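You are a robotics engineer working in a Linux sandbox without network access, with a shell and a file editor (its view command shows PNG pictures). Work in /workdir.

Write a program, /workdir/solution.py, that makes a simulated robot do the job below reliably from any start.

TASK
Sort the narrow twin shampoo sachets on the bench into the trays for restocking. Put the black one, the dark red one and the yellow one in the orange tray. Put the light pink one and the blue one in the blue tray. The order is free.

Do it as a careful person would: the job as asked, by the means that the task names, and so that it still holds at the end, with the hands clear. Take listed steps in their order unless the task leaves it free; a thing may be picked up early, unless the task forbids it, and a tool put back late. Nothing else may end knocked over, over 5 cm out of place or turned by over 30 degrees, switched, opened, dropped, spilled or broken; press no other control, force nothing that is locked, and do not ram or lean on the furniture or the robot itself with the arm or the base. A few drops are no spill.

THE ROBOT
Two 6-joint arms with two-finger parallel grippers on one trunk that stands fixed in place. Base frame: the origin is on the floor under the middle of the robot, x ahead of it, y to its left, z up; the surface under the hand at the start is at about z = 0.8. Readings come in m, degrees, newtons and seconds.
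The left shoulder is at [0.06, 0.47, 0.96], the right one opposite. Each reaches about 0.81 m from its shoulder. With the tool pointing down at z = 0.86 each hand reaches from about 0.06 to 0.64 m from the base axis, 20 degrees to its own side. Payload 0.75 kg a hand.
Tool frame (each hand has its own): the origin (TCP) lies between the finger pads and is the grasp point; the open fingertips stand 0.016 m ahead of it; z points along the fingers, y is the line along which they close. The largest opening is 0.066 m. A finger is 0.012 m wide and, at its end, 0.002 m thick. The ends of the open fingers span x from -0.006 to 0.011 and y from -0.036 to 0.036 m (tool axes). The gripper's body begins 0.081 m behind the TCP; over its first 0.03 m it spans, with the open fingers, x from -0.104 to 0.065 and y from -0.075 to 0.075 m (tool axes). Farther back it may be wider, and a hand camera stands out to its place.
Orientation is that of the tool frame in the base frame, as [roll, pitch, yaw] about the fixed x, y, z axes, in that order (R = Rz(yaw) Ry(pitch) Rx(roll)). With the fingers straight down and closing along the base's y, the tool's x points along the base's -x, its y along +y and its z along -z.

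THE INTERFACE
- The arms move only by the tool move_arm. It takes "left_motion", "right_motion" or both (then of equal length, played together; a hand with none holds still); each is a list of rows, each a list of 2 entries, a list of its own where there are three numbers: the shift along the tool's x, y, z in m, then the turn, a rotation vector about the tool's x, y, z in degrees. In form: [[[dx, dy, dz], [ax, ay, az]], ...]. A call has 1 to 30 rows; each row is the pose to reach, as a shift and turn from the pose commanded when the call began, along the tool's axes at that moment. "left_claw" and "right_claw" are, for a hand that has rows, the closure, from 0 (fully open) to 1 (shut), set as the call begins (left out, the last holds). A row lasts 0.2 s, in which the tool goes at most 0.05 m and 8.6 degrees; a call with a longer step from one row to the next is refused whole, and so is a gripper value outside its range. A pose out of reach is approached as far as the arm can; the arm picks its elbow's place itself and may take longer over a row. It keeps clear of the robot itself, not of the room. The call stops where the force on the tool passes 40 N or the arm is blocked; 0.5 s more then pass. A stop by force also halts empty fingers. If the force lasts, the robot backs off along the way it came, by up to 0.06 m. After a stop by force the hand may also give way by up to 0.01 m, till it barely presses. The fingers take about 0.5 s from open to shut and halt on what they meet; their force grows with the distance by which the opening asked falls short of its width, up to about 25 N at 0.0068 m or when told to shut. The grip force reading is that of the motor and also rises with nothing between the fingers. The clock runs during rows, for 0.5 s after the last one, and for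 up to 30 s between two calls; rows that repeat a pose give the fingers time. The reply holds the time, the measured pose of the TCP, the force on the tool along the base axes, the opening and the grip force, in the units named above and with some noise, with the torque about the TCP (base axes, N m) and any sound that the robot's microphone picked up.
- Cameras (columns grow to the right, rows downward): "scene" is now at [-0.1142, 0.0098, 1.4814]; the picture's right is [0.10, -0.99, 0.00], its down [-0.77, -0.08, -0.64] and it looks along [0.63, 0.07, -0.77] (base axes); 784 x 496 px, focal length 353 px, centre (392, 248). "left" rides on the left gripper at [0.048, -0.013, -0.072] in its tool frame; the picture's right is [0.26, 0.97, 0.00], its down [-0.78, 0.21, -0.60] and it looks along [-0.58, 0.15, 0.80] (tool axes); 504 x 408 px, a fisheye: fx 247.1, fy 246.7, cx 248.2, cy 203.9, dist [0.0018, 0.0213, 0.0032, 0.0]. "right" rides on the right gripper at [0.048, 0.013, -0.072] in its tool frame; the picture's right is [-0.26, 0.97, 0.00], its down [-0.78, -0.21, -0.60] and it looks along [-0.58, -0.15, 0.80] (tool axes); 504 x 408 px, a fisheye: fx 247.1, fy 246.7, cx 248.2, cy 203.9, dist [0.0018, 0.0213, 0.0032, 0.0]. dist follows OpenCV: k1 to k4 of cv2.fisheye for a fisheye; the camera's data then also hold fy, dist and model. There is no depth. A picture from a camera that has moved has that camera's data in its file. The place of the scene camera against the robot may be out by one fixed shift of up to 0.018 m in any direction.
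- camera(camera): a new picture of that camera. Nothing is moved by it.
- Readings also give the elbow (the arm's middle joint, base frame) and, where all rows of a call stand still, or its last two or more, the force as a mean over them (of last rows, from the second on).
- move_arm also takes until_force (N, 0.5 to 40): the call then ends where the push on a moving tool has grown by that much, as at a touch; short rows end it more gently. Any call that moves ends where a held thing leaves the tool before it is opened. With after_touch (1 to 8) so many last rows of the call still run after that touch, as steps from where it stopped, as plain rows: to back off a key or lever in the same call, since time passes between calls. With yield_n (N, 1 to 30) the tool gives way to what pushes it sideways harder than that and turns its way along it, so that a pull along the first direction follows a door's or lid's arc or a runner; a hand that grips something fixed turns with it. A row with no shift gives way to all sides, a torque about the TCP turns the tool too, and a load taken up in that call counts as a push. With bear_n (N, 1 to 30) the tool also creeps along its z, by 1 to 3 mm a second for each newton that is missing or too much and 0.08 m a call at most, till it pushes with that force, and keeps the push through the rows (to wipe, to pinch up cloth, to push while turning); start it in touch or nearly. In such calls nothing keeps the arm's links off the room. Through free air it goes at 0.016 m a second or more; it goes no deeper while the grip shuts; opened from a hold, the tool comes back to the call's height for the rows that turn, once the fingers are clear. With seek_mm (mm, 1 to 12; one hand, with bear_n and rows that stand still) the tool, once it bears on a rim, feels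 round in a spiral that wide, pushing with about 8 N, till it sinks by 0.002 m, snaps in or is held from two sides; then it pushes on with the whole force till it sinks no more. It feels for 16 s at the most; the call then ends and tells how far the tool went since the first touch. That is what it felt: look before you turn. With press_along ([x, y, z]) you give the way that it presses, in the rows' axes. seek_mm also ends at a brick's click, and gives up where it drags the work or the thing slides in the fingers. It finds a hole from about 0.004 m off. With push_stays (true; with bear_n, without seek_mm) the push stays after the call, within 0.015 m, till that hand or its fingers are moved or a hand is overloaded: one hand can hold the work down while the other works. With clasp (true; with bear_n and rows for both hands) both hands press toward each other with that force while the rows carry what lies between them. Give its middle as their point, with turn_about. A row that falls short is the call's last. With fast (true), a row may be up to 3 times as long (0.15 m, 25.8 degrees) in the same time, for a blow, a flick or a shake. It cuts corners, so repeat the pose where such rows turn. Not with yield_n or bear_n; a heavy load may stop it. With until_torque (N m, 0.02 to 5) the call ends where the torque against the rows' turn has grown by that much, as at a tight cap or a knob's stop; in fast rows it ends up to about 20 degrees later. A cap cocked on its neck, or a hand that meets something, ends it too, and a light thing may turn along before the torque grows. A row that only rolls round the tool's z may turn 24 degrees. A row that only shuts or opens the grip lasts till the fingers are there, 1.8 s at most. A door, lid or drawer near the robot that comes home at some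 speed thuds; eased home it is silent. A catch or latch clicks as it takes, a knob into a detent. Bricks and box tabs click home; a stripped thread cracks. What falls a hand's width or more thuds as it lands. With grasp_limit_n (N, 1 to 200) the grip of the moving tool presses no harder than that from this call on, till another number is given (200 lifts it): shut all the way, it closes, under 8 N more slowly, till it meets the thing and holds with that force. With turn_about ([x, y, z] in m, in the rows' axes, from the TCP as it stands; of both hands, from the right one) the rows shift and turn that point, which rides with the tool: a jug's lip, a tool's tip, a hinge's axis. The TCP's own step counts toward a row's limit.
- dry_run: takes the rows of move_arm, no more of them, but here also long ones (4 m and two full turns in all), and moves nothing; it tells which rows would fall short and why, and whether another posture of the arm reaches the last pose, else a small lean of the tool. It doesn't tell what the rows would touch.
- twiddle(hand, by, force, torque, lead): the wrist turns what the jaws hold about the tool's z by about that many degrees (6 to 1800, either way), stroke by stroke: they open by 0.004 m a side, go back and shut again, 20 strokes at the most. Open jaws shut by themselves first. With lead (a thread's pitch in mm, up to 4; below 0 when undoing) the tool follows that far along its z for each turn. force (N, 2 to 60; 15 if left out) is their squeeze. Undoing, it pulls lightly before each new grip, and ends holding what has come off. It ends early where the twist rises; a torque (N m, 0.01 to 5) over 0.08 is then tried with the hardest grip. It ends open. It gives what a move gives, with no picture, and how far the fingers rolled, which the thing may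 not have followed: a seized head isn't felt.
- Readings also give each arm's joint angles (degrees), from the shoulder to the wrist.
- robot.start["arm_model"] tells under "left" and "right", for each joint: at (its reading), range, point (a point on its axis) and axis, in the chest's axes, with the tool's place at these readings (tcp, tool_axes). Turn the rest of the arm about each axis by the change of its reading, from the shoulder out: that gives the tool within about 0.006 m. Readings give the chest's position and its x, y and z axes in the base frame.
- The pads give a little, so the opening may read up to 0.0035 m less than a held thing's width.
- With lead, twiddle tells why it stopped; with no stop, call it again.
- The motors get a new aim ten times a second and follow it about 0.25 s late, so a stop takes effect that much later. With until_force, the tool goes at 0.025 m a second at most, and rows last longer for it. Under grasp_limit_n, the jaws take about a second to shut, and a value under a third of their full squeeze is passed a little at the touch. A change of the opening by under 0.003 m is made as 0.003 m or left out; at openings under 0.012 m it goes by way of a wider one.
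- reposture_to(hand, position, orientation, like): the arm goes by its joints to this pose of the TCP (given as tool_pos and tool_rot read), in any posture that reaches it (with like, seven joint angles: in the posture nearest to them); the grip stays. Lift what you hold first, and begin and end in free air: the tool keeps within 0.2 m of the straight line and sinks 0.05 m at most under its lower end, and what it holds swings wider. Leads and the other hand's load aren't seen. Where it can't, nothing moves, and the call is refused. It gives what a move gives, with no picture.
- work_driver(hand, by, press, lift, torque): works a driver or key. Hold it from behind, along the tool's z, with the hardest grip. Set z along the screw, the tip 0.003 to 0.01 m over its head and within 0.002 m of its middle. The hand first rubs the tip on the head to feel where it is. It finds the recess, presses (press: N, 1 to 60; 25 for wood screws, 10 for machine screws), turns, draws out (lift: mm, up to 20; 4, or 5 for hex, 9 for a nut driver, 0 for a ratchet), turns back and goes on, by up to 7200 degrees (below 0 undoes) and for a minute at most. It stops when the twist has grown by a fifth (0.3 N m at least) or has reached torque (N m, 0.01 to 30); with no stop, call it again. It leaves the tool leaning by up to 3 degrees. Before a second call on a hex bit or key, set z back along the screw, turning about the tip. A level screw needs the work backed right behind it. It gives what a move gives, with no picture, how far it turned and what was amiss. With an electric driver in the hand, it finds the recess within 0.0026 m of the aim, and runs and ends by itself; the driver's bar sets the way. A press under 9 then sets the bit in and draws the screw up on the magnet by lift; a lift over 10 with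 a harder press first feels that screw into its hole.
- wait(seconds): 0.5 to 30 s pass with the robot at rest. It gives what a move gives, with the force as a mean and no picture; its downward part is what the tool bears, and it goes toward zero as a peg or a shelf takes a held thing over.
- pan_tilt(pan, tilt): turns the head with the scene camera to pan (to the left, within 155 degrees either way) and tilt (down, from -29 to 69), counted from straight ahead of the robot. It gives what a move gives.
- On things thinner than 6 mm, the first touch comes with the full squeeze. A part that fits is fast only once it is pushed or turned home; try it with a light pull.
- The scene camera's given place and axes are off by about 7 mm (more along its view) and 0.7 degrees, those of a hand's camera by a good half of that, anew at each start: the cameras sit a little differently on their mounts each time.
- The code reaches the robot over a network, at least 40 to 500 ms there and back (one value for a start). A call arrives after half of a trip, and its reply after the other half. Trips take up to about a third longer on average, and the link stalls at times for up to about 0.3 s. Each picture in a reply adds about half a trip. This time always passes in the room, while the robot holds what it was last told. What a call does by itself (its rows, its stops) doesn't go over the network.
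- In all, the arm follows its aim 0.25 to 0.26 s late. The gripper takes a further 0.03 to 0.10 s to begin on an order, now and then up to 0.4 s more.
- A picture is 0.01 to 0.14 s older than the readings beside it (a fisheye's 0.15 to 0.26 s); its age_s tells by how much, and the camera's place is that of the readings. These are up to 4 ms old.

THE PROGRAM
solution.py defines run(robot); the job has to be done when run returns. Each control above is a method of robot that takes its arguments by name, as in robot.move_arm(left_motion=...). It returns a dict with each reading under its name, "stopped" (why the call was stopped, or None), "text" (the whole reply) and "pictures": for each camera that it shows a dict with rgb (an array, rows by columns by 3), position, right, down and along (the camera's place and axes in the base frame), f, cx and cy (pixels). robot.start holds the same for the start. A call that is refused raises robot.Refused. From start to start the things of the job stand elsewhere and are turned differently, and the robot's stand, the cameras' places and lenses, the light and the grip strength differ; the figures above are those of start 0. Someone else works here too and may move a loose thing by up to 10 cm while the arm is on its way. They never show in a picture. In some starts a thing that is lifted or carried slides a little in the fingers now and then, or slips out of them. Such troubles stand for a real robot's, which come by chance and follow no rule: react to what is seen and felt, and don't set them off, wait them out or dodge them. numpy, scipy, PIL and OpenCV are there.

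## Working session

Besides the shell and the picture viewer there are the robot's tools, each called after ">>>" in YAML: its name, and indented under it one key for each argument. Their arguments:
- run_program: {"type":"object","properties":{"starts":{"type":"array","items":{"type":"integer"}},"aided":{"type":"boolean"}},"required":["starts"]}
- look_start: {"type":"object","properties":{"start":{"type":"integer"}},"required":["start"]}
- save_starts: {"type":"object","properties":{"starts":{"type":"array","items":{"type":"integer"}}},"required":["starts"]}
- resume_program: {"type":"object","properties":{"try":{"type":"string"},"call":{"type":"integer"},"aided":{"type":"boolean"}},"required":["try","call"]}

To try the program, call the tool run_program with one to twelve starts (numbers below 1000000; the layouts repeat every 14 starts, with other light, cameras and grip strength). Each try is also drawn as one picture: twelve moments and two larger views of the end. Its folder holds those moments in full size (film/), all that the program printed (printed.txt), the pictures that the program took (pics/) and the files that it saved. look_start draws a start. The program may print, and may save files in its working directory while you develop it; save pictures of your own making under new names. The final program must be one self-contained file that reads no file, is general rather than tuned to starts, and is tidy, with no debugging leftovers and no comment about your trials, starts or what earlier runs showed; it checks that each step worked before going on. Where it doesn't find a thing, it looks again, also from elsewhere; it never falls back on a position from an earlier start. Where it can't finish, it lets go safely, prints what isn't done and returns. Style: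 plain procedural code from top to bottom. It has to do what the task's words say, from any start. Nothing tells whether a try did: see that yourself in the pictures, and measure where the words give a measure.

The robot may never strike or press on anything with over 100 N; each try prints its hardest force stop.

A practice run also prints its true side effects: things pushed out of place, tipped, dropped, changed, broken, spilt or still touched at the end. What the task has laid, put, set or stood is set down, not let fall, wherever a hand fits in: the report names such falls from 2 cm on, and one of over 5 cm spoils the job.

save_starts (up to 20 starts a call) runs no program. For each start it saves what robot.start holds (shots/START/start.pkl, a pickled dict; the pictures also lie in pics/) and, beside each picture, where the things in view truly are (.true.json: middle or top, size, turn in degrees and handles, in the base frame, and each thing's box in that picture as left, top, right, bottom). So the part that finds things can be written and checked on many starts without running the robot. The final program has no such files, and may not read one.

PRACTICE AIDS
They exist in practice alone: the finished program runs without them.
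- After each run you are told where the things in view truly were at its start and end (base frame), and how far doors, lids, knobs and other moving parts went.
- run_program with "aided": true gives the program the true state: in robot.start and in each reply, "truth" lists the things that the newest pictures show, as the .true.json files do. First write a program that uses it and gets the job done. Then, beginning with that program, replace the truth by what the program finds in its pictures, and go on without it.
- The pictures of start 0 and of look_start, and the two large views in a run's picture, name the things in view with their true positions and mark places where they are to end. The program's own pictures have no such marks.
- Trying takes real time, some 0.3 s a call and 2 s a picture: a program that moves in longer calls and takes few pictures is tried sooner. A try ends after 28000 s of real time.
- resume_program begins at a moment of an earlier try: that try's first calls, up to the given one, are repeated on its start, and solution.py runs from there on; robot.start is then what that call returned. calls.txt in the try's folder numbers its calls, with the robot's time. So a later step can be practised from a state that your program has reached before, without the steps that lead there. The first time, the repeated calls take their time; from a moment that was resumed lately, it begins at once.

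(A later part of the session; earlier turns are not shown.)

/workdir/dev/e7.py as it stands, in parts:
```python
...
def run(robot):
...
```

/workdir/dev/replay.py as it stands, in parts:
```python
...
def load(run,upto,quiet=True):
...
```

```bash
cd /workdir/dev; cat e7.py; echo ------; cat crawl.py; echo ------; cat rel.py; echo ------; cat replay.py; echo -----; cat show.py; echo ----; cat pv2.py; ls /workdir; ls /workdir/tries 2>/dev/null | tail -40
```

```text
import numpy as np
from scipy.spatial.transform import Rotation
def shape(t):
    if 'corners' not in t: return 'fresh'
    c=np.array(t['corners']); s=np.sort(np.linalg.norm(c-np.roll(c,1,0),axis=1))*1000
    return f"({1000*t['centre'][0]:.0f},{1000*t['centre'][1]:.0f}) {s[0]:.0f}/{s[1]:.0f} z{1000*(t['centre'][2]-0.8):.0f} top{1000*(t['top_z']-0.8):.0f} c{np.int32(1000*(c[:,2]-0.8))}"
def run(robot):
    r=robot.start
    h='left' if r['left_opening']<0.02 else 'right'
    p0=np.array(r[h+'_tool_pos'])
    def show(tag):
        p=np.array(r[h+'_tool_pos'])
        print(tag,'z%.0f op%.0f F%.0f'%(1000*(p[2]-0.8),1000*r[h+'_opening'],r[h+'_wrist_force'][2]),' | '.join(shape(t) for t in r.get('truth',[]) if t['name'].startswith('sham') and np.hypot(*(t['centre'][:2]-p0[:2]))<0.1))
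    def go(d,n,**k):
        nonlocal r
        A=Rotation.from_euler('xyz',r[h+'_tool_rot'],degrees=True).as_matrix()
        r=robot.move_arm(**{h+'_motion':[[(np.array(d)@A*min(1,(i+1)/n)).tolist(),[0,0,0]] for i in range(n+1)]},**k)
    def jaw(w,**k):
        nonlocal r
        r=robot.move_arm(**{h+'_motion':[[[0,0,0],[0,0,0]]],h+'_claw':1-w/0.066},**k)
    show('start')
    if DOWN: go([0,0,-DOWN],4); show('down')
    for w in STAGES:
        jaw(w); show('jaw')
    go([0,0,0.05],5); show('up')
    r=robot.wait(seconds=3); show('end')
------
"""motion of the sachets in each tray over time (mm moved between looks 10 s apart)"""
import sys,pickle,glob,numpy as np
for f in sorted(glob.glob(f'/workdir/runs/{sys.argv[1]}*/log.pkl')):
    st,L=pickle.load(open(f,'rb')); run=f.split('/')[-2]
    for key in ('oran','soft'):
        out=[]; last=None; t=0; tl=-99
        for n,kw,r in L:
            t=r.get('time_s',t)
            tr=[x for x in r.get('truth',[]) if x['name'].startswith(key) and 'tray' in x['name']]
            if not tr or t-tl<12: continue
            T=[x for x in r['truth'] if x['name'].startswith('sham') and 'corners' in x and np.hypot(*np.subtract(x['centre'],tr[0]['centre'])[:2])<0.1 and x['centre'][2]<0.83]
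            if not T: continue
            C=np.array([x['centre'] for x in T])
            if last is not None and len(last)==len(C): out.append(f"{len(C)}:{1000*np.abs(C-last).max():.0f}")
            last,tl=C,t
        print(run[4:],key,' '.join(o for o in out if o[0]!='1'))
------
import sys,pickle,glob,numpy as np
np.set_printoptions(precision=0,suppress=True,linewidth=250)
def dims(t):
    c=np.array(t['corners']); s=np.sort(np.linalg.norm(c-np.roll(c,1,0),axis=1))*1000; return s
def near(r,p): return [t for t in r['truth'] if t['name'].startswith('sham') and 'corners' in t and np.hypot(*(t['centre'][:2]-p[:2]))<0.1]
for f in sorted(glob.glob(f'/workdir/runs/{sys.argv[1]}*/log.pkl')):
    st,L=pickle.load(open(f,'rb')); run=f.split('/')[-2]
    for i,(n,kw,r) in enumerate(L):
        h='left' if 'left_motion' in kw else 'right'
        if n=='move_arm' and h+'_claw' in kw and r[h+'_opening']>0.007:
            j=i-1
            while L[j][0]!='move_arm': j-=1
            b=L[j][2]; p=np.array(b[h+'_tool_pos'])
            if b[h+'_opening']>0.007 or p[0]<0.45 or 'truth' not in b: continue
            T=sorted(near(b,p),key=lambda t:t['centre'][2])
            if len(T)<2: continue
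            k=i
            while k<len(L)-1 and L[k][0]!='camera': k+=1
            A=near(L[k][2],p); held=T[-1]; c=1000*(np.array(held['corners'])[:,2]-0.8)
            bad=min(dims(t)[0] for t in A)<36
            print(run[4:],i+1,'n',len(T),'TANGLE' if bad else '      ','tcp %.0f'%(1000*(p[2]-.8)),'held z%.0f'%(1000*(held['centre'][2]-.8)),c,dims(held)[:2],'pile top %.0f'%max(1000*(t['top_z']-.8) for t in T[:-1]),'off %.0f'%(1000*np.hypot(*(np.subtract(held['centre'],T[-2]['centre']))[:2])),'after',[f"{dims(t)[0]:.0f}@{1000*(t['centre'][2]-.8):.0f}" for t in A])
------
"""replay.load(run, upto) -> (module, state) after replaying the run's own solution on its log"""
import sys,pickle,types,numpy as np,io,contextlib
np.set_printoptions(precision=4,suppress=True,linewidth=200)
def load(run,upto,quiet=True):
    st,L=pickle.load(open(f'/workdir/runs/{run}/log.pkl','rb'))
    src=open(f'/workdir/runs/{run}/solution.py').read().split('\nLIMIT = ')[0]
    M=types.ModuleType('m'); exec(src,M.__dict__)
    class Stop(BaseException): pass
    class R:
        start=st; n=0
        class Refused(Exception): pass
        def __getattr__(s,name):
            def call(**kw):
                if R.n>=min(upto,len(L)):
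                    f=sys._getframe(1)
                    R.frames=[]
                    while f: R.frames.append((f.f_code.co_name,dict(f.f_locals))); f=f.f_back
                    raise Stop
                n,k,r=L[R.n]; R.n+=1
                assert n==name,(R.n,n,name)
                return r
            return call
    try:
        with contextlib.redirect_stdout(io.StringIO() if quiet else sys.stdout): M.run(R())
    except Stop: pass
    S=[l['state'] for n,l in R.frames if 'state' in l][0]
    return M,S,dict(R.frames[::-1])
-----
import sys,pickle,numpy as np
np.set_printoptions(precision=4,suppress=True,linewidth=220)
st,L=pickle.load(open(f'/workdir/runs/{sys.argv[1]}/log.pkl','rb'))
a,b=int(sys.argv[2]),int(sys.argv[3])
for i,(n,kw,r) in enumerate(L[a-1:b],a):
    if n=='camera': print(i,'camera',kw['camera']); continue
    hs=[h for h in('left','right') if h+'_motion' in kw or kw.get('hand')==h]
    o={k:(round(v,3) if isinstance(v,float) else v) for k,v in kw.items() if 'motion' not in k}
    s=f"{i} {r['time_s']:.1f} {n[:4]} {o}"
    for h in hs:
        rows=kw.get(h+'_motion',[[[0]*3]*2])
        s+=f" {h[0]} n{len(rows)} d{(np.array(rows[-1][0])*1000).round(0)} -> {np.array(r[h+'_tool_pos'])} F{np.array(r[h+'_wrist_force'])} op {r[h+'_opening']} g {r[h+'_finger_force']}"
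    print(s,(r['stopped'] or '')[:50])
----
"""pv2.py cols scale run:call,call ..."""
import sys,pickle,numpy as np,cv2
cols=int(sys.argv[1]); sc=float(sys.argv[2]); ims=[]
for a in sys.argv[3:]:
    run,calls=a.split(':'); st,L=pickle.load(open(f'/workdir/runs/{run}/log.pkl','rb'))
    for i in map(int,calls.split(',')):
        n,kw,r=L[i-1]; assert n=='camera',(i,n)
        im=r['pictures'][kw['camera']]['rgb'].copy()
        if im.shape[1]!=504: im=np.ascontiguousarray(im[40:448,140:644])
        im=np.ascontiguousarray(im[:320])
        cv2.putText(im,f'{run[9:]}:{i}',(10,25),0,0.8,(255,255,0),2); ims.append(cv2.resize(im,None,fx=sc,fy=sc,interpolation=cv2.INTER_AREA))
while len(ims)%cols: ims.append(ims[0]*0)
cv2.imwrite('/workdir/my/a.png',np.vstack([np.hstack(ims[i:i+cols]) for i in range(0,len(ims),cols)])[...,::-1])
dev
my
pics
runs
shots
solution.py
start0
```

```bash
cd /workdir/dev; python rel.py 012; python crawl.py 012; ls /workdir/runs | tail -30; ls /workdir/runs/012_start20; cat /workdir/runs/012_start20/printed.txt | cut -c1-250 | head -80
```

```text
start13 107 n 2        tcp 43 held z30 [30. 47. 31. 27.] [12. 19.] pile top 19 off 9 after ['42@14', '48@9']
start13 143 n 2        tcp 48 held z37 [55. 37. 30. 27.] [40. 40.] pile top 13 off 8 after ['48@8', '48@14']
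start13 181 n 3 TANGLE tcp 54 held z46 [52. 54. 30. 31.] [24. 47.] pile top 22 off 4 after ['28@14', '19@14', '34@11']
start16 68 n 2 TANGLE tcp 46 held z42 [32. 56. 35. 33.] [18. 27.] pile top 18 off 8 after ['33@11', '47@8']
start16 143 n 2        tcp 48 held z43 [71. 31.  9. 50.] [28. 40.] pile top 16 off 30 after ['48@9', '44@13']
start16 180 n 3 TANGLE tcp 52 held z35 [26. 49. 58. 23.] [16. 22.] pile top 18 off 24 after ['11@26', '19@22', '20@16']
start18 74 n 2        tcp 44 held z40 [46. 58. 31. 13.] [23. 32.] pile top 16 off 12 after ['48@11', '48@9']
start18 142 n 2        tcp 52 held z32 [30.  7. 32. 53.] [24. 43.] pile top 18 off 2 after ['42@14', '47@9']
start18 179 n 3        tcp 55 held z46 [41. 49. 45. 32.] [25. 36.] pile top 23 off 23 after ['47@15', '42@14', '48@8']
start20 67 n 2        tcp 43 held z45 [46. 12. 29. 65.] [28. 37.] pile top 19 off 16 after ['48@14', '49@8']
start20 101 n 3 TANGLE tcp 55 held z49 [59. 55. 42. 35.] [15. 23.] pile top 24 off 20 after ['7@24', '12@14', '12@19']
start20 170 n 2        tcp 45 held z36 [61. 66. 23.  9.] [41. 46.] pile top 16 off 11 after ['44@15', '46@9']
start21 77 n 2        tcp 39 held z28 [ 9. 30. 36. 28.] [37. 38.] pile top 13 off 20 after ['46@12', '47@8']
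start21 144 n 2 TANGLE tcp 45 held z33 [ 8. 60. 57. 17.] [14. 32.] pile top 17 off 9 after ['34@16', '43@8']
start21 211 n 2 TANGLE tcp 43 held z15 [ 9.  9. 10.  7.] [34. 41.] pile top 16 off 15 after ['35@15', '43@9']
start21 248 n 3 TANGLE tcp 47 held z36 [28. 52. 46. 47.] [19. 26.] pile top 24 off 11 after ['21@23', '28@17', '14@21']
start22 65 n 2        tcp 45 held z43 [50. 37. 18. 36.] [28. 42.] pile top 14 off 13 after ['48@8', '47@11']
start22 136 n 2        tcp 47 held z35 [45. 21. 25. 54.] [42. 44.] pile top 15 off 8 after ['47@9', '42@13']
start22 168 n 3 TANGLE tcp 51 held z42 [66. 18. 25. 68.] [19. 49.] pile top 20 off 4 after ['7@15', '6@19', '41@21']
start23 73 n 2        tcp 33 held z24 [34. 28. 18. 49.] [22. 48.] pile top 18 off 10 after ['48@15', '47@9']
start23 107 n 3 TANGLE tcp 49 held z36 [35. 47. 22. 14.] [26. 44.] pile top 22 off 27 after ['21@22', '25@16', '19@20']
start23 176 n 2        tcp 51 held z46 [51. 49. 59. 41.] [14. 25.] pile top 15 off 11 after ['47@9', '47@13']
start25 65 n 2        tcp 42 held z31 [57. 32. 23. 32.] [37. 49.] pile top 13 off 4 after ['48@8', '48@14']
start25 99 n 3        tcp 50 held z36 [65. 21. 39. 42.] [35. 37.] pile top 25 off 5 after ['48@8', '43@18', '47@13']
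start25 168 n 2 TANGLE tcp 54 held z42 [26. 13. 54. 47.] [14. 24.] pile top 16 off 4 after ['34@12', '48@8']
start13 oran 2:0 2:0 2:0 2:0 2:0 2:0 2:0 2:0 3:41 3:4 3:0
start13 soft 2:0 2:0 2:0 2:0 2:0 2:0 2:0 2:0
start16 oran 2:0 2:0 2:0 2:0 2:0 2:0 2:0 2:0 2:0 2:0 2:0 2:0 3:62 3:45
start16 soft 2:0 2:0 2:0 2:0 2:0 2:0
start18 oran 2:0 2:0 2:0
start18 soft 2:0 2:0 2:0 2:0 2:0 2:0 2:0 2:0 2:0 2:0 2:0
start20 oran 2:0 2:0 2:0 3:17 3:14 3:21 3:35 3:24 3:39 3:12 3:19 3:75 3:10
start20 soft 2:0 2:0
start21 oran 2:0 2:0 2:0 2:0 2:0 2:0 2:0 2:1 2:0 2:0 2:0 3:51 3:38 3:27
start21 soft 2:0 2:0 2:0 2:0 2:0 2:0 2:0 2:0 2:0 2:0 2:0 2:0 2:0 2:0 2:0 2:0 2:0 2:0 2:0 2:0 2:0 2:0 2:0
start22 oran 2:0 2:0
start22 soft 2:0 2:0 2:0 2:0 2:0 2:0 2:0 2:0 2:0 2:0 2:0 2:0 2:0
start23 oran 2:0 2:0 2:0 3:10 3:28 3:20 3:13 3:10 3:16 3:27 3:30 3:28 3:28 3:37
start23 soft 2:0 2:0 2:0
start25 oran 2:0 2:0 2:0 3:1 3:0 3:0 3:0 3:0 3:0 3:0 3:0 3:0 3:0 3:0 3:0
start25 soft 2:0 2:0 2:0
006_start7
006_start8
006_start9
007_start0
008_start0
009_start1
009_start2
009_start6
009_start7
010_start12
010_start13
010_start17
010_start18
010_start19
010_start22
010_start23
010_start24
011_start19
011_start24
012_start13
012_start16
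012_start18
012_start20
012_start21
012_start22
012_start23
012_start25
013_start13
014_start20
015_start23
calls.txt
film
film.png
log.pkl
pics
printed.txt
solution.py
survey 0 {'orange tray': [0.637, 0.137, 175.833], 'blue tray': [0.683, -0.066, 14.212], 'yellow': [0.473, 0.373, 14.211], 'dark red': [0.296, 0.247, 117.569], 'black': [0.422, 0.12, 113.415], 'blue': [0.295, -0.107, 143.758], 'light pink': [0.4, -0.2
('yellow', 'left', None) 8.6
    tilt [ 0.8 -3.1  2.8 -0.2  0.1 -0.6] 0.98
  yellow: at the touch z 0.8161, off 0.0042 0.0002, tilt [ 1.6 -2.8]
    pinch 0.0048 [-0.0012  0.     -0.0003] 0.0041 2.4
  tray [6.155000e-01 1.225000e-01 1.760254e+02]
  close [6.153000e-01 1.193000e-01 1.757047e+02]
  release 8.1 [0.6108 0.1109 0.836 ] [-0.002  -0.0003 -0.0001] [ 20. -13.] 2.2
  in tray {'yellow': 0.67, 'dark red': 0.0, 'black': 0.0, 'blue': 0.0, 'light pink': 0.0, 'back': 0.0}
survey 0 {'orange tray': [0.638, 0.137, 175.625], 'blue tray': [0.683, -0.066, 14.303], 'dark red': [0.296, 0.247, 117.653], 'black': [0.422, 0.12, 113.622], 'blue': [0.295, -0.107, 143.93], 'light pink': [0.399, -0.298, 153.407]} {}
('dark red', 'left', None) 62.9
    tilt [-0.1 -0.4  2.  -0.2  0.4 -0.6] 0.95
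  dark red: at the touch z 0.8157, off 0.0126 0.0022, tilt [ 1.9 -3.1]
    pinch 0.0064 [-0.0014  0.0023  0.    ] 0.0037 1.0
  tray [6.141000e-01 1.229000e-01 1.768706e+02]
  close [6.09200e-01 1.19100e-01 1.75241e+02]
  release 8.6 [0.6256 0.108  0.8437] [-0.0014  0.0025 -0.0004] [ 24. -15.] 1.5
  in tray {'yellow': 0.12, 'dark red': 0.79, 'black': 0.0, 'blue': 0.0, 'light pink': 0.0, 'back': 0.0}
survey 0 {'orange tray': [0.638, 0.137, 175.582], 'blue tray': [0.683, -0.066, 14.225], 'black': [0.422, 0.12, 113.479], 'blue': [0.295, -0.107, 143.933], 'light pink': [0.399, -0.298, 153.071]} {}
('black', 'left', None) 116.8
    tilt [ 0.4 -0.7  1.7  0.1  0.1 -0.5] 0.94
  black: at the touch z 0.8149, off 0.0042 0.0010, tilt [ 2.7 -3.4]
    pinch 0.0052 [-0.0007 -0.0003  0.0001] 0.0044 1.9
  tray [6.176000e-01 1.214000e-01 1.762559e+02]
  close [6.113000e-01 1.181000e-01 1.763535e+02]
  release 7.8 [0.6216 0.1175 0.8522] [-0.0013 -0.0016  0.0025] [ 23. -14.] 0.7
  in tray {'yellow': 0.22, 'dark red': 0.03, 'black': 0.0, 'blue': 0.01, 'light pink': 0.0, 'back': 0.04}
survey 0 {'orange tray': [0.638, 0.136, 175.596], 'blue tray': [0.683, -0.066, 14.235], 'blue': [0.295, -0.107, 143.859], 'light pink': [0.4, -0.298, 153.331]} {}
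('light pink', 'right', None) 169.8
    tilt [ 0.7 -1.3 -0.5 -0.2  0.  -0.2] 0.97
  light pink: at the touch z 0.8166, off 0.0031 0.0034, tilt [-0.  -1.5]
    pinch 0.0044 [-0.0025  0.      0.0002] 0.0044 2.1
  tray [ 0.6654 -0.0807 13.6535]
  close [ 0.6632 -0.0795 14.0104]
  release 32.4 [ 0.6542 -0.0812  0.8522] [ 0.     -0.0003  0.0016] [32. 21.] 1.9
  in tray {'yellow': 0.0, 'dark red': 0.09, 'black': 0.0, 'blue': 0.12, 'light pink': 0.57, 'back': 0.0}
survey 0 {'orange tray': [0.639, 0.138, 175.896], 'blue tray': [0.683, -0.066, 14.18], 'blue': [0.295, -0.107, 143.872]} {}
('blue', 'right', None) 235.4
    tilt [-0.2 -1.  -0.1 -0.  -0.3 -0. ] 0.96
  blue: at the touch z 0.8173, off 0.0002 0.0013, tilt [-1.  -1.9]
    pinch 0.0057 [-0.001  -0.0005 -0.0001] 0.0041 2.2
  tray [ 0.6622 -0.0837 12.9626]
  close [ 0.662  -0.0811 14.2168]
  release 21.0 [ 0.6441 -0.077   0.8448] [ 0.0005 -0.001   0.0007] [30. 20.] 1.7
  in tray {'yellow': 0.0, 'dark red': 0.03, 'black': 0.01, 'blue': 0.48, 'light pink': 0.01, 'back': 0.19}
survey 0 {'orange tray': [0.639, 0.137, 175.455], 'blue tray': [0.683, -0.066, 14.176]} {}
survey 25 {'orange tray': [0.638, 0.136, 175.52], 'blue tray': [0.681, -0.067, 14.406]} {}
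survey -25 {'orange tray': [0.639, 0.136, 175.992], 'blue tray': [0.683, -0.065, 14.367]} {}
survey left {'orange tray': [0.625, 0.132, 177.58], 'blue tray': [0.683, -0.065, 14.367]} {}
survey right {'orange tray': [0.625, 0.132, 177.58], 'blue tray': [0.655, -0.08, 15.167]} {}
Not done: the black sachet isn't seen in the orange tray.
real 2974 cpu 60
```

View /workdir/runs/012_start20/film.png

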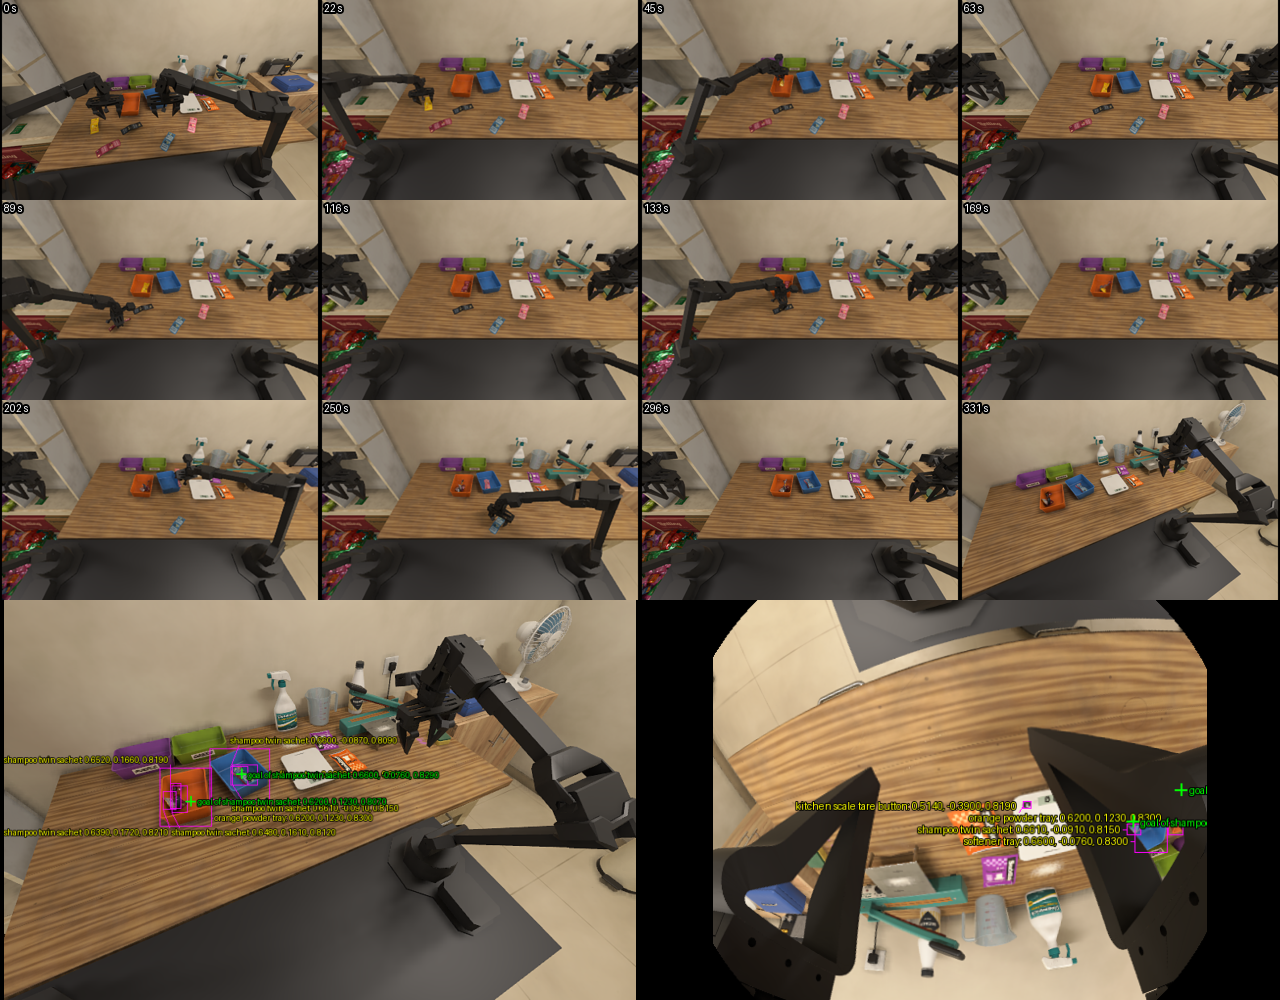

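```bash
cd /workdir/dev; cat t8.py | head -30; cat t9.py | head -20; cat t23.py; cat > land.py <<'EOF'
"""where a released sachet lands, across the tray (far = +), against the TCP"""
import sys,pickle,glob,numpy as np
from scipy.spatial.transform import Rotation
np.set_printoptions(precision=0,suppress=True,linewidth=250)
def near(r,p): return [t for t in r['truth'] if t['name'].startswith('sham') and 'corners' in t and np.hypot(*(t['centre'][:2]-p[:2]))<0.1]
for f in sorted(glob.glob(f'/workdir/runs/{sys.argv[1]}*/log.pkl')):
    st,L=pickle.load(open(f,'rb')); run=f.split('/')[-2]
    for i,(n,kw,r) in enumerate(L):
        h='left' if 'left_motion' in kw else 'right'
        if n=='move_arm' and h+'_claw' in kw and r[h+'_opening']>0.007:
            j=i-1
            while L[j][0]!='move_arm': j-=1
            b=L[j][2]; p=np.array(b[h+'_tool_pos'])
            if b[h+'_opening']>0.007 or p[0]<0.45 or 'truth' not in b: continue
            k=i
            while k<len(L)-1 and L[k][0]!='camera': k+=1
            A=near(L[k][2],p)
            tr=[x for x in L[k][2]['truth'] if 'tray' in x['name'] and np.hypot(*(x['centre'][:2]-p[:2]))<0.08]
            if not A or not tr: continue
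            tr=tr[0]
            if i<100 and run.endswith('20'): print(tr)
            T=sorted(near(b,p),key=lambda t:t['centre'][2])
            a=np.radians(tr['turn_deg'] if 'turn_deg' in tr else tr['turn']); 
            u=np.array([np.cos(a),np.sin(a)]); v=np.array([-u[1],u[0]])
            if tr['size'][0]<tr['size'][1]: u,v=v,u
            sh=np.array([0.06,0.47 if h=='left' else -0.47]); c=np.array(tr['centre'][:2])
            if v@(c-sh)<0: v=-v
            if u@(c-sh)<0: u=-u
            B=np.array([u,v])
            z=Rotation.from_euler('xyz',b[h+'_tool_rot'],degrees=True).as_matrix()[:,2]
            top=max(A,key=lambda t:t['centre'][2])
            print(run[4:],i+1,h[0],tr['name'][:4],'n',len(A),'lean',np.degrees(np.arcsin(B@z[:2])),'tcp',1000*B@(p[:2]-c),'held',1000*B@(T[-1]['centre'][:2]-p[:2]) if T else None,'rest',1000*B@(top['centre'][:2]-p[:2]))
EOF
python land.py 012
```

```text
import sys,time,pickle,numpy as np,cv2
import main as M
from vis0 import load,name_sachets
np.set_printoptions(precision=3,suppress=True,linewidth=200)
class Fake:
    def __init__(s,start): s.start=start; s.pics=start['pictures']
    def camera(s,camera): return {'pictures':s.pics}
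def new_state(robot): return {"robot": robot, "reading": robot.start, "wood": {}, "mount": {h: [] for h in M.HANDS},"tilt": {h: np.zeros(2) for h in M.HANDS}, "offsets": [],"trays": {}, "sachets": {}, "looks": {}, "handled": set(), "done": []}
if __name__=='__main__':
  for s in range(14):
    st,th=load(s); S=new_state(Fake(st)); out=[]
    t0=time.time()
    for t in th:
        if 'tray' in t['name']:
            tr=np.array([*t['centre'][:2],t['yaw']])
            for h in M.HANDS:
                p=M.plan_release(S,h,tr,0)
                if p:
                    y,l=M.yaw_and_lean(p[2]); uv=(p[1][:2]-tr[:2])@M.turn(tr[2])
                    print(s,t['name'][:4],h,'cost %.0f z %.3f'%(p[0],p[1][2]),'uv',uv*1000,'lean',(l@M.turn(y)).round(),'skew',round(M.wrap(y-tr[2],180)),'room %.0f'%(1000*M.hand_clearance(p[1],p[2],M.RELEASE_OPENING,M.rim_points(tr))),'roll',round(M.wrist_roll(S,h,M.within_reach(S,h,p[1],p[2]),p[2])))
    #print(time.time()-t0)
  L=pickle.load(open('../runs/003_start0/log.pkl','rb')); P=[r for r in L if 'tag' in r]
  R=Fake(L[0]); S=new_state(R); ims=[]
  for i,col in [(1,'light pink'),(2,'light pink'),(3,'light pink'),(13,'blue'),(19,'black'),(25,'black'),(26,'black'),(29,'dark red')]:
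    R.pics=P[i]['pictures']; S['reading']=P[i]['state']; h=list(R.pics)[0]; t0=time.time()
    sp=M.sight_sachet(S,h,col,np.append(M.pose(S,h)[0][:2],0)); print(i,sp,S['mount'][h][-1:],round(time.time()-t0,1))
    pic=M.hand_picture(S,h); im=pic['rgb'].copy(); im[pic['open']==0]//=2; im[pic['open']==0]+=np.uint8([0,60,0])
    if sp is not None:
        q=np.array([[1,1],[1,-1],[-1,-1],[-1,1],[1,1]])*M.SACHET; q=np.vstack([np.linspace(q[k],q[k+1],10) for k in range(4)])@M.turn(sp[2]).T+sp[:2]
        cv2.polylines(im,[np.int32(M.project(pic,np.column_stack([q,np.full(40,M.SACHET_Z)])))],True,(0,255,0),1)
import sys,time,pickle,glob,numpy as np,cv2
import main as M
from t8 import new_state
np.set_printoptions(precision=3,suppress=True,linewidth=200)
import re
NAMES=['blue','blue tray','dark red','orange tray','light pink','black','yellow']
def truth_of(s):
    """true spots by colour for a layout"""
    return TR[s%14]
TR={0:[(.281,-.04,95),(.579,-.046,3),(.325,.374,107),(.605,.175,97),(.263,-.227,80),(.346,.211,93),(.546,.472,-23)],
1:[(.324,-.086,-175),(.482,-.081,-85),(.282,.221,35),(.606,.166,-73),(.368,-.306,118),(.288,.065,-150),(.4,.375,115)],
2:[(.309,-.113,135),(.661,-.132,171),(.378,.204,-42),(.604,.111,90),(.433,-.256,56),(.45,-.111,3),(.555,.411,68)],
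3:[(.303,-.004,-144),(.53,-.037,-170),(.28,.165,146),(.654,.173,15),(.369,-.213,-154),(.491,.137,0),(.471,.511,72)],
4:[(.437,-.152,174),(.656,-.197,48),(.388,.229,16),(.587,.044,-161),(.31,-.249,47),(.267,-.034,101),(.513,.249,-98)],
5:[(.26,-.115,-52),(.585,-.083,21),(.392,.137,-172),(.625,.149,-150),(.258,-.268,81),(.302,.076,-169),(.349,.341,-64)],
6:[(.289,-.119,53),(.66,-.076,14),(.286,.233,-152),(.618,.123,176),(.393,-.307,63),(.411,.105,22),(.465,.357,103)],
7:[(.418,-.375,-164),(.596,-.349,-7),(.351,.157,-7),(.561,-.107,165),(.294,-.345,-102),(.251,-.087,-147),(.554,.139,58)],
8:[(.395,-.091,90),(.627,-.177,-177),(.288,.203,-90),(.591,.058,-83),(.33,-.21,-62),(.351,.008,-101),(.527,.389,-171)],
9:[(.463,-.178,169),(.67,-.168,91),(.341,.224,55),(.527,.079,-90),(.418,-.451,2),(.271,-.009,93),(.419,.329,90)],
10:[(.333,.027,-168),(.588,-.067,-14),(.325,.34,-49),(.639,.179,-116),(.385,-.279,19),(.429,.16,-157),(.486,.443,56)],
import pickle,numpy as np,time
import main as M
from t8 import new_state
from t9 import Replay,TR
np.set_printoptions(precision=3,suppress=True,linewidth=200)
st,L=pickle.load(open('../runs/010_start18/log.pkl','rb'))
S=new_state(Replay(st))
T=[np.array(TR[k][i],float) for k in TR for i in (1,3)]+[np.array([x,y,a],float) for x,y in((0.64,0),(0.68,0),(0.72,-0.1)) for a in (0,40,90,130)]
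for tray in T:
    out=str(tray)
    for h in M.HANDS:
        t0=time.time(); p=M.plan_release(S,h,tray)
        if p is None: out+=' | none %.1fs'%(time.time()-t0); continue
        y,l=M.yaw_and_lean(p[2]); uv=(p[1][:2]-tray[:2])@M.turn(tray[2])
        out+=' | %s cost %.0f z %.3f uv %s lean %s roll %.0f room %.0f'%(h[0],p[0],p[1][2],(uv*1000).round(),(l@M.turn(y)).round(),M.wrist_roll(S,h,M.within_reach(S,h,p[1],p[2]),p[2]),1000*M.hand_clearance(p[1],p[2],M.RELEASE_OPENING,M.rim_points(tray)))
    print(out)Traceback (most recent call last):
  File "/workdir/dev/land.py", line 23, in <module>
    a=np.radians(tr['turn_deg'] if 'turn_deg' in tr else tr['turn']);
                                                         ~~^^^^^^^^
KeyError: 'turn'
```

```bash
cd /workdir/dev; sed -i "s/a=np.radians(tr\['turn_deg'\] if 'turn_deg' in tr else tr\['turn'\]);/a=np.radians(tr['yaw'])/" land.py; python land.py 012; python t23.py
```

```text
start13 31 r soft n 1 lean [11. 16.] tcp [-5.  6.] held [2. 1.] rest [ 7. -4.]
start13 71 l oran n 1 lean [15. 13.] tcp [-12.   4.] held [ 0. -1.] rest [ 5. 10.]
start13 107 l oran n 2 lean [15. 14.] tcp [-9.  4.] held [7. 3.] rest [ 7. -2.]
start13 143 r soft n 2 lean [12. 16.] tcp [-8.  7.] held [6. 3.] rest [7. 2.]
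start13 181 l oran n 3 lean [16. 14.] tcp [-1. -3.] held [2. 8.] rest [ 21. -36.]
start16 32 l oran n 1 lean [ 9. 18.] tcp [-8.  7.] held [-1.  4.] rest [2. 5.]
start16 68 l oran n 2 lean [ 8. 18.] tcp [-11.   5.] held [ 4. -1.] rest [  6. -22.]
start16 107 r soft n 1 lean [26. 18.] tcp [-9. 14.] held [-1. 22.] rest [-1. 22.]
start16 143 r soft n 2 lean [26. 19.] tcp [-6. 10.] held [ 7. -2.] rest [16.  7.]
start16 180 l oran n 3 lean [ 9. 18.] tcp [-8.  0.] held [-0.  6.] rest [ 5. 34.]
start18 35 r soft n 1 lean [19.  8.] tcp [-8. 14.] held [8. 1.] rest [ 9. -7.]
start18 74 r soft n 2 lean [21.  9.] tcp [-1.  6.] held [  0. -11.] rest [  9. -21.]
start18 108 l oran n 1 lean [19. 26.] tcp [-18.  25.] held [19. -8.] rest [ 23. -10.]
start18 142 l oran n 2 lean [19. 23.] tcp [-16.  16.] held [32. -1.] rest [26.  5.]
start18 179 l oran n 3 lean [20. 26.] tcp [-5. 17.] held [  9. -18.] rest [ 10. -25.]
{'name': 'orange powder tray', 'centre': [0.618, 0.123, 0.83], 'size': [0.205, 0.145, 0.06], 'yaw': 176.0, 'tilt': 0, 'foot_top_z': [0.8, 0.86]}
start20 33 l oran n 1 lean [20.  8.] tcp [-8. 13.] held [3. 2.] rest [6. 6.]
{'name': 'orange powder tray', 'centre': [0.618, 0.123, 0.83], 'size': [0.205, 0.145, 0.06], 'yaw': 176.0, 'tilt': 0, 'foot_top_z': [0.8, 0.86]}
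start20 67 l oran n 2 lean [24.  9.] tcp [ 7. 12.] held [ 1. -5.] rest [9. 8.]
start20 101 l oran n 3 lean [22.  8.] tcp [3. 7.] held [ 6. -6.] rest [ 22. -10.]
start20 137 r soft n 1 lean [36. 13.] tcp [-7. -4.] held [-0.  9.] rest [ 4. 10.]
start20 170 r soft n 2 lean [34. 13.] tcp [-15.   2.] held [1. 7.] rest [ 13. -17.]
start21 43 r soft n 1 lean [5. 1.] tcp [ 6. -2.] held [ 2. -5.] rest [  3. -12.]
start21 77 r soft n 2 lean [ 5. -1.] tcp [2. 3.] held [-2.  2.] rest [-1.  6.]
start21 111 r oran n 1 lean [10.  8.] tcp [-3. 10.] held [12. -6.] rest [11. -8.]
start21 144 r oran n 2 lean [10.  8.] tcp [-9. 13.] held [ 15. -11.] rest [  9. -14.]
start21 211 r oran n 2 lean [8. 5.] tcp [-17.  -0.] held [17. -1.] rest [17. -1.]
start21 248 r oran n 3 lean [8. 5.] tcp [-13.  -1.] held [ 8. -8.] rest [ 19. -30.]
start22 33 r soft n 1 lean [14.  9.] tcp [ 3. -6.] held [5. 8.] rest [ 4. 19.]
start22 65 r soft n 2 lean [15.  9.] tcp [ 6. -6.] held [2. 6.] rest [ 3. -5.]
start22 101 l oran n 1 lean [18. 21.] tcp [3. 2.] held [-6.  8.] rest [-7. -2.]
start22 136 l oran n 2 lean [17. 19.] tcp [-4.  3.] held [1. 6.] rest [ 0. 12.]
start22 168 l oran n 3 lean [18. 21.] tcp [0. 6.] held [-1.  6.] rest [11. 15.]
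start23 35 l oran n 1 lean [8. 4.] tcp [ 1. -1.] held [5. 4.] rest [ 5. -3.]
start23 73 l oran n 2 lean [6. 1.] tcp [-9. -8.] held [5. 3.] rest [ 5. 11.]
start23 107 l oran n 3 lean [ 5. -0.] tcp [-10. -17.] held [22. -2.] rest [  7. -23.]
start23 142 r soft n 1 lean [12. 30.] tcp [-5. 15.] held [4. 3.] rest [10.  3.]
start23 176 r soft n 2 lean [11. 31.] tcp [-4. 16.] held [-1. -2.] rest [ 2. 24.]
start25 31 l oran n 1 lean [3. 4.] tcp [-0. -2.] held [ 5. -0.] rest [ 5. -4.]
start25 65 l oran n 2 lean [4. 5.] tcp [-0. -0.] held [ 1. -4.] rest [-0. -2.]
start25 99 l oran n 3 lean [4. 5.] tcp [-2.  1.] held [0. 1.] rest [4. 7.]
start25 132 r soft n 1 lean [20. 24.] tcp [-3.  6.] held [-3.  0.] rest [ 0. 16.]
start25 168 r soft n 2 lean [20. 25.] tcp [-9. 13.] held [5. 5.] rest [ 0. 29.]
[ 0.579 -0.046  3.   ] | l cost 58 z 0.874 uv [-16.  16.] lean [-26.  29.] roll 48 room 4 | r cost 10 z 0.839 uv [-8.  8.] lean [-20. -15.] roll -37 room 13
[ 0.605  0.175 97.   ] | l cost 6 z 0.836 uv [0. 0.] lean [-7. -9.] roll -55 room 11 | none 0.0s
[  0.482  -0.081 -85.   ] | l cost 14 z 0.840 uv [-8.  8.] lean [-27. -18.] roll -33 room 8 | r cost 2 z 0.831 uv [0. 0.] lean [0. 0.] roll 52 room 19
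[  0.606   0.166 -73.   ] | l cost 6 z 0.836 uv [0. 0.] lean [-9. -9.] roll -44 room 11 | none 0.0s
[  0.661  -0.132 171.   ] | none 0.0s | r cost 14 z 0.841 uv [ 8. -8.] lean [-25. -20.] roll -39 room 8
[ 0.604  0.111 90.   ] | l cost 10 z 0.840 uv [ 8. -8.] lean [-11. -18.] roll -58 room 12 | none 0.0s
[   0.53    -0.037 -170.   ] | l cost 20 z 0.851 uv [ 8. 16.] lean [-19.  30.] roll 58 room 9 | r cost 6 z 0.837 uv [0. 0.] lean [-14.  -9.] roll -33 room 10
[ 0.654  0.173 15.   ] | l cost 10 z 0.840 uv [-8. -8.] lean [-18.  16.] roll 43 room 13 | none 0.0s
[ 0.656 -0.197 48.   ] | none 0.0s | r cost 6 z 0.836 uv [0. 0.] lean [-20.   9.] roll 23 room 10
[   0.587    0.044 -161.   ] | l cost 15 z 0.843 uv [ 8. 16.] lean [-16.  27.] roll 59 room 10 | r cost 62 z 0.870 uv [16. -0.] lean [-39. -19.] roll -26 room 10
[ 0.585 -0.083 21.   ] | l cost 122 z 0.878 uv [-16.  16.] lean [-10.  50.] roll 78 room -2 | r cost 5 z 0.835 uv [0. 0.] lean [-20.  -6.] roll -15 room 12
[   0.625    0.149 -150.   ] | l cost 11 z 0.840 uv [8. 8.] lean [-10.  18.] roll 61 room 12 | none 0.0s
[ 0.66  -0.076 14.   ] | none 0.0s | r cost 30 z 0.858 uv [-16.  -0.] lean [-34. -12.] roll -20 room 11
[  0.618   0.123 176.   ] | l cost 8 z 0.836 uv [8. 8.] lean [-20.   7.] roll 19 room 12 | none 0.0s
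[ 0.596 -0.349 -7.   ] | none 0.0s | r cost 1 z 0.831 uv [0. 0.] lean [0. 0.] roll -20 room 19
[  0.561  -0.107 165.   ] | l cost 112 z 0.872 uv [ 16. -16.] lean [-43.  28.] roll 34 room -2 | r cost 6 z 0.836 uv [0. 0.] lean [-7. -9.] roll -51 room 11
[   0.627   -0.177 -177.   ] | none 0.0s | r cost 5 z 0.836 uv [0. 0.] lean [-15.  -7.] roll -24 room 11
[  0.591   0.058 -83.   ] | l cost 11 z 0.841 uv [-8.  8.] lean [-18. -19.] roll -46 room 10 | r cost 89 z 0.876 uv [ 16. -16.] lean [-27.  36.] roll 52 room -0
[ 0.67  -0.168 91.   ] | none 0.0s | r cost 16 z 0.844 uv [ -8. -16.] lean [-13.  30.] roll 66 room 9
[  0.527   0.079 -90.   ] | l cost 5 z 0.835 uv [0. 0.] lean [-5. -6.] roll -50 room 13 | r cost 42 z 0.872 uv [  8. -16.] lean [-28.  24.] roll 40 room 5
[  0.588  -0.067 -14.   ] | l cost 93 z 0.871 uv [-16.  16.] lean [ 40. -24.] roll -149 room 1 | r cost 11 z 0.841 uv [-8.  8.] lean [-15. -20.] roll -52 room 10
[   0.639    0.179 -116.   ] | l cost 11 z 0.841 uv [-0.  8.] lean [ -0. -22.] roll -89 room 10 | none 0.0s
[  0.615  -0.065 -96.   ] | none 0.0s | r cost 17 z 0.849 uv [ 8. 16.] lean [-22.  25.] roll 49 room 12
[ 0.571  0.158 -7.   ] | l cost 2 z 0.833 uv [0. 0.] lean [-5.  2.] roll 24 room 16 | none 0.0s
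[0.64 0.   0.  ] | l cost 83 z 0.873 uv [-16.  16.] lean [-34.  28.] roll 39 room -0 | r cost 84 z 0.873 uv [-16. -16.] lean [-34. -28.] roll -39 room -0
[ 0.64  0.   40.  ] | l cost 86 z 0.878 uv [-8. 16.] lean [  8. -45.] roll -101 room 1 | r cost 72 z 0.861 uv [-16.   8.] lean [-46.   0.] roll 0 room 7
[ 0.64  0.   90.  ] | l cost 84 z 0.875 uv [16. 16.] lean [-28. -34.] roll -51 room 0 | r cost 84 z 0.875 uv [-16.  16.] lean [-28.  34.] roll 51 room 0
[  0.64   0.   130.  ] | l cost 75 z 0.865 uv [16.  8.] lean [-45.  -8.] roll -11 room 6 | r cost 78 z 0.859 uv [ 8. 16.] lean [ -0. -46.] roll -90 room -0
[0.68 0.   0.  ] | none 0.0s | none 0.0s
[ 0.68  0.   40.  ] | none 0.0s | none 0.0s
[ 0.68  0.   90.  ] | none 0.0s | none 0.0s
[  0.68   0.   130.  ] | none 0.0s | none 0.0s
[ 0.72 -0.1   0.  ] | none 0.0s | r cost 101 z 0.871 uv [-16. -16.] lean [-42. -23.] roll -29 room -3
[ 0.72 -0.1  40.  ] | none 0.0s | r cost 95 z 0.865 uv [-16.   8.] lean [-49.   9.] roll 10 room 3
[ 0.72 -0.1  90.  ] | none 0.0s | r cost 107 z 0.877 uv [-16.  16.] lean [ 23. -42.] roll -119 room -2
[  0.72  -0.1  130.  ] | none 0.0s | r cost 107 z 0.878 uv [ 8. 16.] lean [ 9. 49.] roll 100 room -2
```

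```bash
cd /workdir/runs; for r in 013_start13 014_start20 015_start23; do echo $r; cut -c1-260 $r/printed.txt; done
```

```text
013_start13
start z54 op4 F2 (670,213) 24/47 z46 top60 c[51 53 29 30] | (666,215) 42/43 z14 top22 c[12  9 10 12] | (665,203) 48/48 z9 top19 c[ 9  6  6 11]
jaw z52 op12 F-1 (669,220) 23/42 z45 top59 c[53 44 25 31] | (666,215) 43/43 z14 top23 c[12 12 10 12] | (664,203) 48/48 z9 top19 c[ 9  6  6 11]
jaw z51 op16 F-0 (670,221) 21/41 z43 top59 c[55 43 33 30] | (666,215) 43/43 z14 top23 c[12 12 12 12] | (665,203) 48/48 z9 top19 c[ 9  6  6 11]
jaw z51 op20 F-0 (670,219) 21/42 z43 top61 c[58 45 31 31] | (666,215) 43/43 z13 top23 c[12 12 10 12] | (664,203) 48/48 z9 top19 c[ 9  5  5 11]
jaw z51 op25 F2 (673,214) 39/40 z19 top29 c[14 12 12 17] | (666,215) 42/44 z12 top21 c[11 12  8 12] | (665,203) 47/48 z9 top18 c[ 7  8  6 11]
jaw z50 op31 F-1 (664,239) 39/41 z21 top42 c[23 10 12 39] | (658,235) 43/43 z15 top31 c[20  9  8 27] | (660,224) 48/49 z11 top21 c[12  8 12 10]
jaw z51 op38 F3 (673,228) 21/31 z22 top48 c[13 33 29 12] | (670,219) 17/24 z20 top50 c[31 12  7 12] | (674,206) 35/48 z16 top32 c[26  7 12  9]
jaw z50 op46 F-0 (679,219) 28/33 z14 top24 c[21  8 11 21] | (673,211) 9/33 z21 top44 c[17 42 19 17] | (675,200) 17/47 z14 top32 c[13 26 16  9]
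jaw z50 op54 F-1 (680,218) 29/34 z15 top25 c[12 10  9 23] | (675,208) 8/18 z23 top46 c[18 32 24 26] | (675,201) 16/48 z14 top29 c[15  7 22  9]
up z82 op54 F-9 (679,222) 21/30 z13 top24 c[12 12 12 15] | (673,213) 8/25 z20 top49 c[14 12 32 15] | (674,205) 8/50 z13 top30 c[16 10 18  9]
end z84 op54 F-7 (675,228) 21/23 z14 top25 c[12 11 16 20] | (671,216) 26/36 z20 top41 c[38 15 37 16] | (671,210) 13/48 z13 top23 c[15 15 18 11]
014_start20
start z55 op4 F4 (633,102) 48/48 z14 top24 c[ 5 12 12  8] | (627,121) 15/23 z49 top83 c[58 54 41 34] | (613,104) 49/49 z8 top15 c[7 7 9 8]
jaw z54 op12 F-2 (633,102) 48/50 z19 top44 c[ 7 11 40 20] | (632,115) 28/44 z18 top48 c[15 12 45 19] | (613,103) 43/49 z10 top19 c[12 10 10  8]
jaw z54 op16 F-1 (631,101) 43/48 z19 top34 c[ 9 16 29 26] | (632,113) 23/25 z19 top53 c[12 12 15 27] | (613,103) 42/49 z13 top21 c[16 18 12  7]
jaw z54 op20 F-0 (629,109) 44/45 z20 top44 c[11 10 40 33] | (630,119) 20/36 z15 top30 c[22 14 12 17] | (613,108) 35/47 z14 top26 c[ 9 13 17 19]
jaw z54 op25 F-1 (637,98) 46/47 z19 top40 c[ 5 12 36 34] | (642,106) 18/19 z15 top30 c[14 16 14 12] | (622,101) 35/48 z13 top23 c[12 18 14 10]
jaw z55 op31 F-1 (639,102) 42/47 z19 top47 c[ 9  8 44 36] | (643,109) 20/30 z14 top29 c[21 19  9 13] | (624,105) 35/42 z13 top28 c[ 7 12 22 10]
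jaw z55 op38 F-2 (636,94) 36/47 z20 top39 c[24 16 34 23] | (641,103) 8/33 z17 top37 c[24 13 16 24] | (623,100) 32/43 z14 top28 c[24 21 12  8]
jaw z54 op46 F2 (632,82) 38/42 z20 top34 c[23 16 29 20] | (636,93) 19/29 z19 top36 c[32 11 17 23] | (618,85) 21/42 z15 top29 c[19 23 12  6]
jaw z54 op54 F-1 (632,86) 41/45 z18 top39 c[16 20 34  8] | (635,96) 13/36 z17 top35 c[22 11 23 16] | (618,90) 5/49 z14 top28 c[ 8 23 12 10]
up z79 op54 F-6 (631,101) 38/44 z21 top45 c[37 10 32 40] | (630,111) 12/42 z16 top41 c[11 14  9 36] | (617,99) 8/50 z15 top36 c[ 9  8 32 11]
end z81 op54 F-6 (611,137) 14/43 z21 top54 c[13 11 22 52] | (609,144) 12/40 z15 top36 c[11 12 12 28] | (600,127) 7/52 z16 top30 c[ 6  8 22 14]
015_start23
start z50 op4 F4 (530,83) 48/49 z15 top22 c[ 9 12 12 12] | (508,67) 26/44 z36 top53 c[34 46 21 13] | (528,74) 47/48 z9 top17 c[ 8  6 10  8]
jaw z46 op12 F1 (530,83) 48/49 z14 top22 c[ 9 12 11 12] | (509,68) 30/44 z33 top50 c[39 38 16 13] | (528,74) 47/48 z9 top17 c[ 8  6 10  8]
jaw z45 op16 F-0 (530,83) 48/49 z14 top21 c[10 12 11 12] | (508,68) 33/44 z32 top50 c[42 43 11 13] | (528,74) 48/48 z9 top17 c[ 8  7 10  7]
jaw z44 op20 F4 (530,82) 48/49 z14 top21 c[11 12  9 12] | (509,67) 35/44 z31 top51 c[45 44  8 12] | (528,74) 48/48 z9 top17 c[ 8  7 10  6]
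jaw z41 op26 F3 (530,83) 48/49 z14 top21 c[10 12  9 12] | (509,68) 37/44 z27 top43 c[38 37  8 14] | (528,74) 48/48 z9 top17 c[ 8  7 10  6]
jaw z41 op31 F1 (530,82) 48/49 z14 top21 c[11 12  8 12] | (509,68) 37/44 z21 top33 c[24 24  8 12] | (528,74) 48/48 z9 top17 c[ 8  7 10  6]
jaw z41 op38 F2 (530,83) 48/49 z14 top21 c[12 12  7 12] | (508,68) 41/44 z16 top25 c[21 15  8 18] | (527,74) 48/48 z8 top17 c[8 7 7 7]
jaw z41 op46 F2 (528,84) 47/49 z15 top22 c[12 15  7 12] | (506,69) 44/44 z17 top34 c[30 21  9 24] | (526,74) 47/48 z9 top17 c[ 7  6  9 11]
jaw z41 op54 F1 (527,82) 42/48 z17 top26 c[20 20  8 10] | (509,66) 32/45 z17 top39 c[31 26 19  7] | (527,73) 41/49 z11 top21 c[ 8  8  8 12]
up z73 op54 F-7 (521,82) 34/49 z18 top33 c[21 29  9 12] | (505,67) 19/37 z16 top33 c[10 12 24 11] | (523,73) 34/49 z11 top20 c[12 10  7 12]
end z76 op54 F-6 (509,93) 16/24 z21 top40 c[12 18 36 17] | (502,80) 25/40 z13 top23 c[ 7 13 10 13] | (512,83) 13/41 z23 top58 c[ 7 13 18 56]
```

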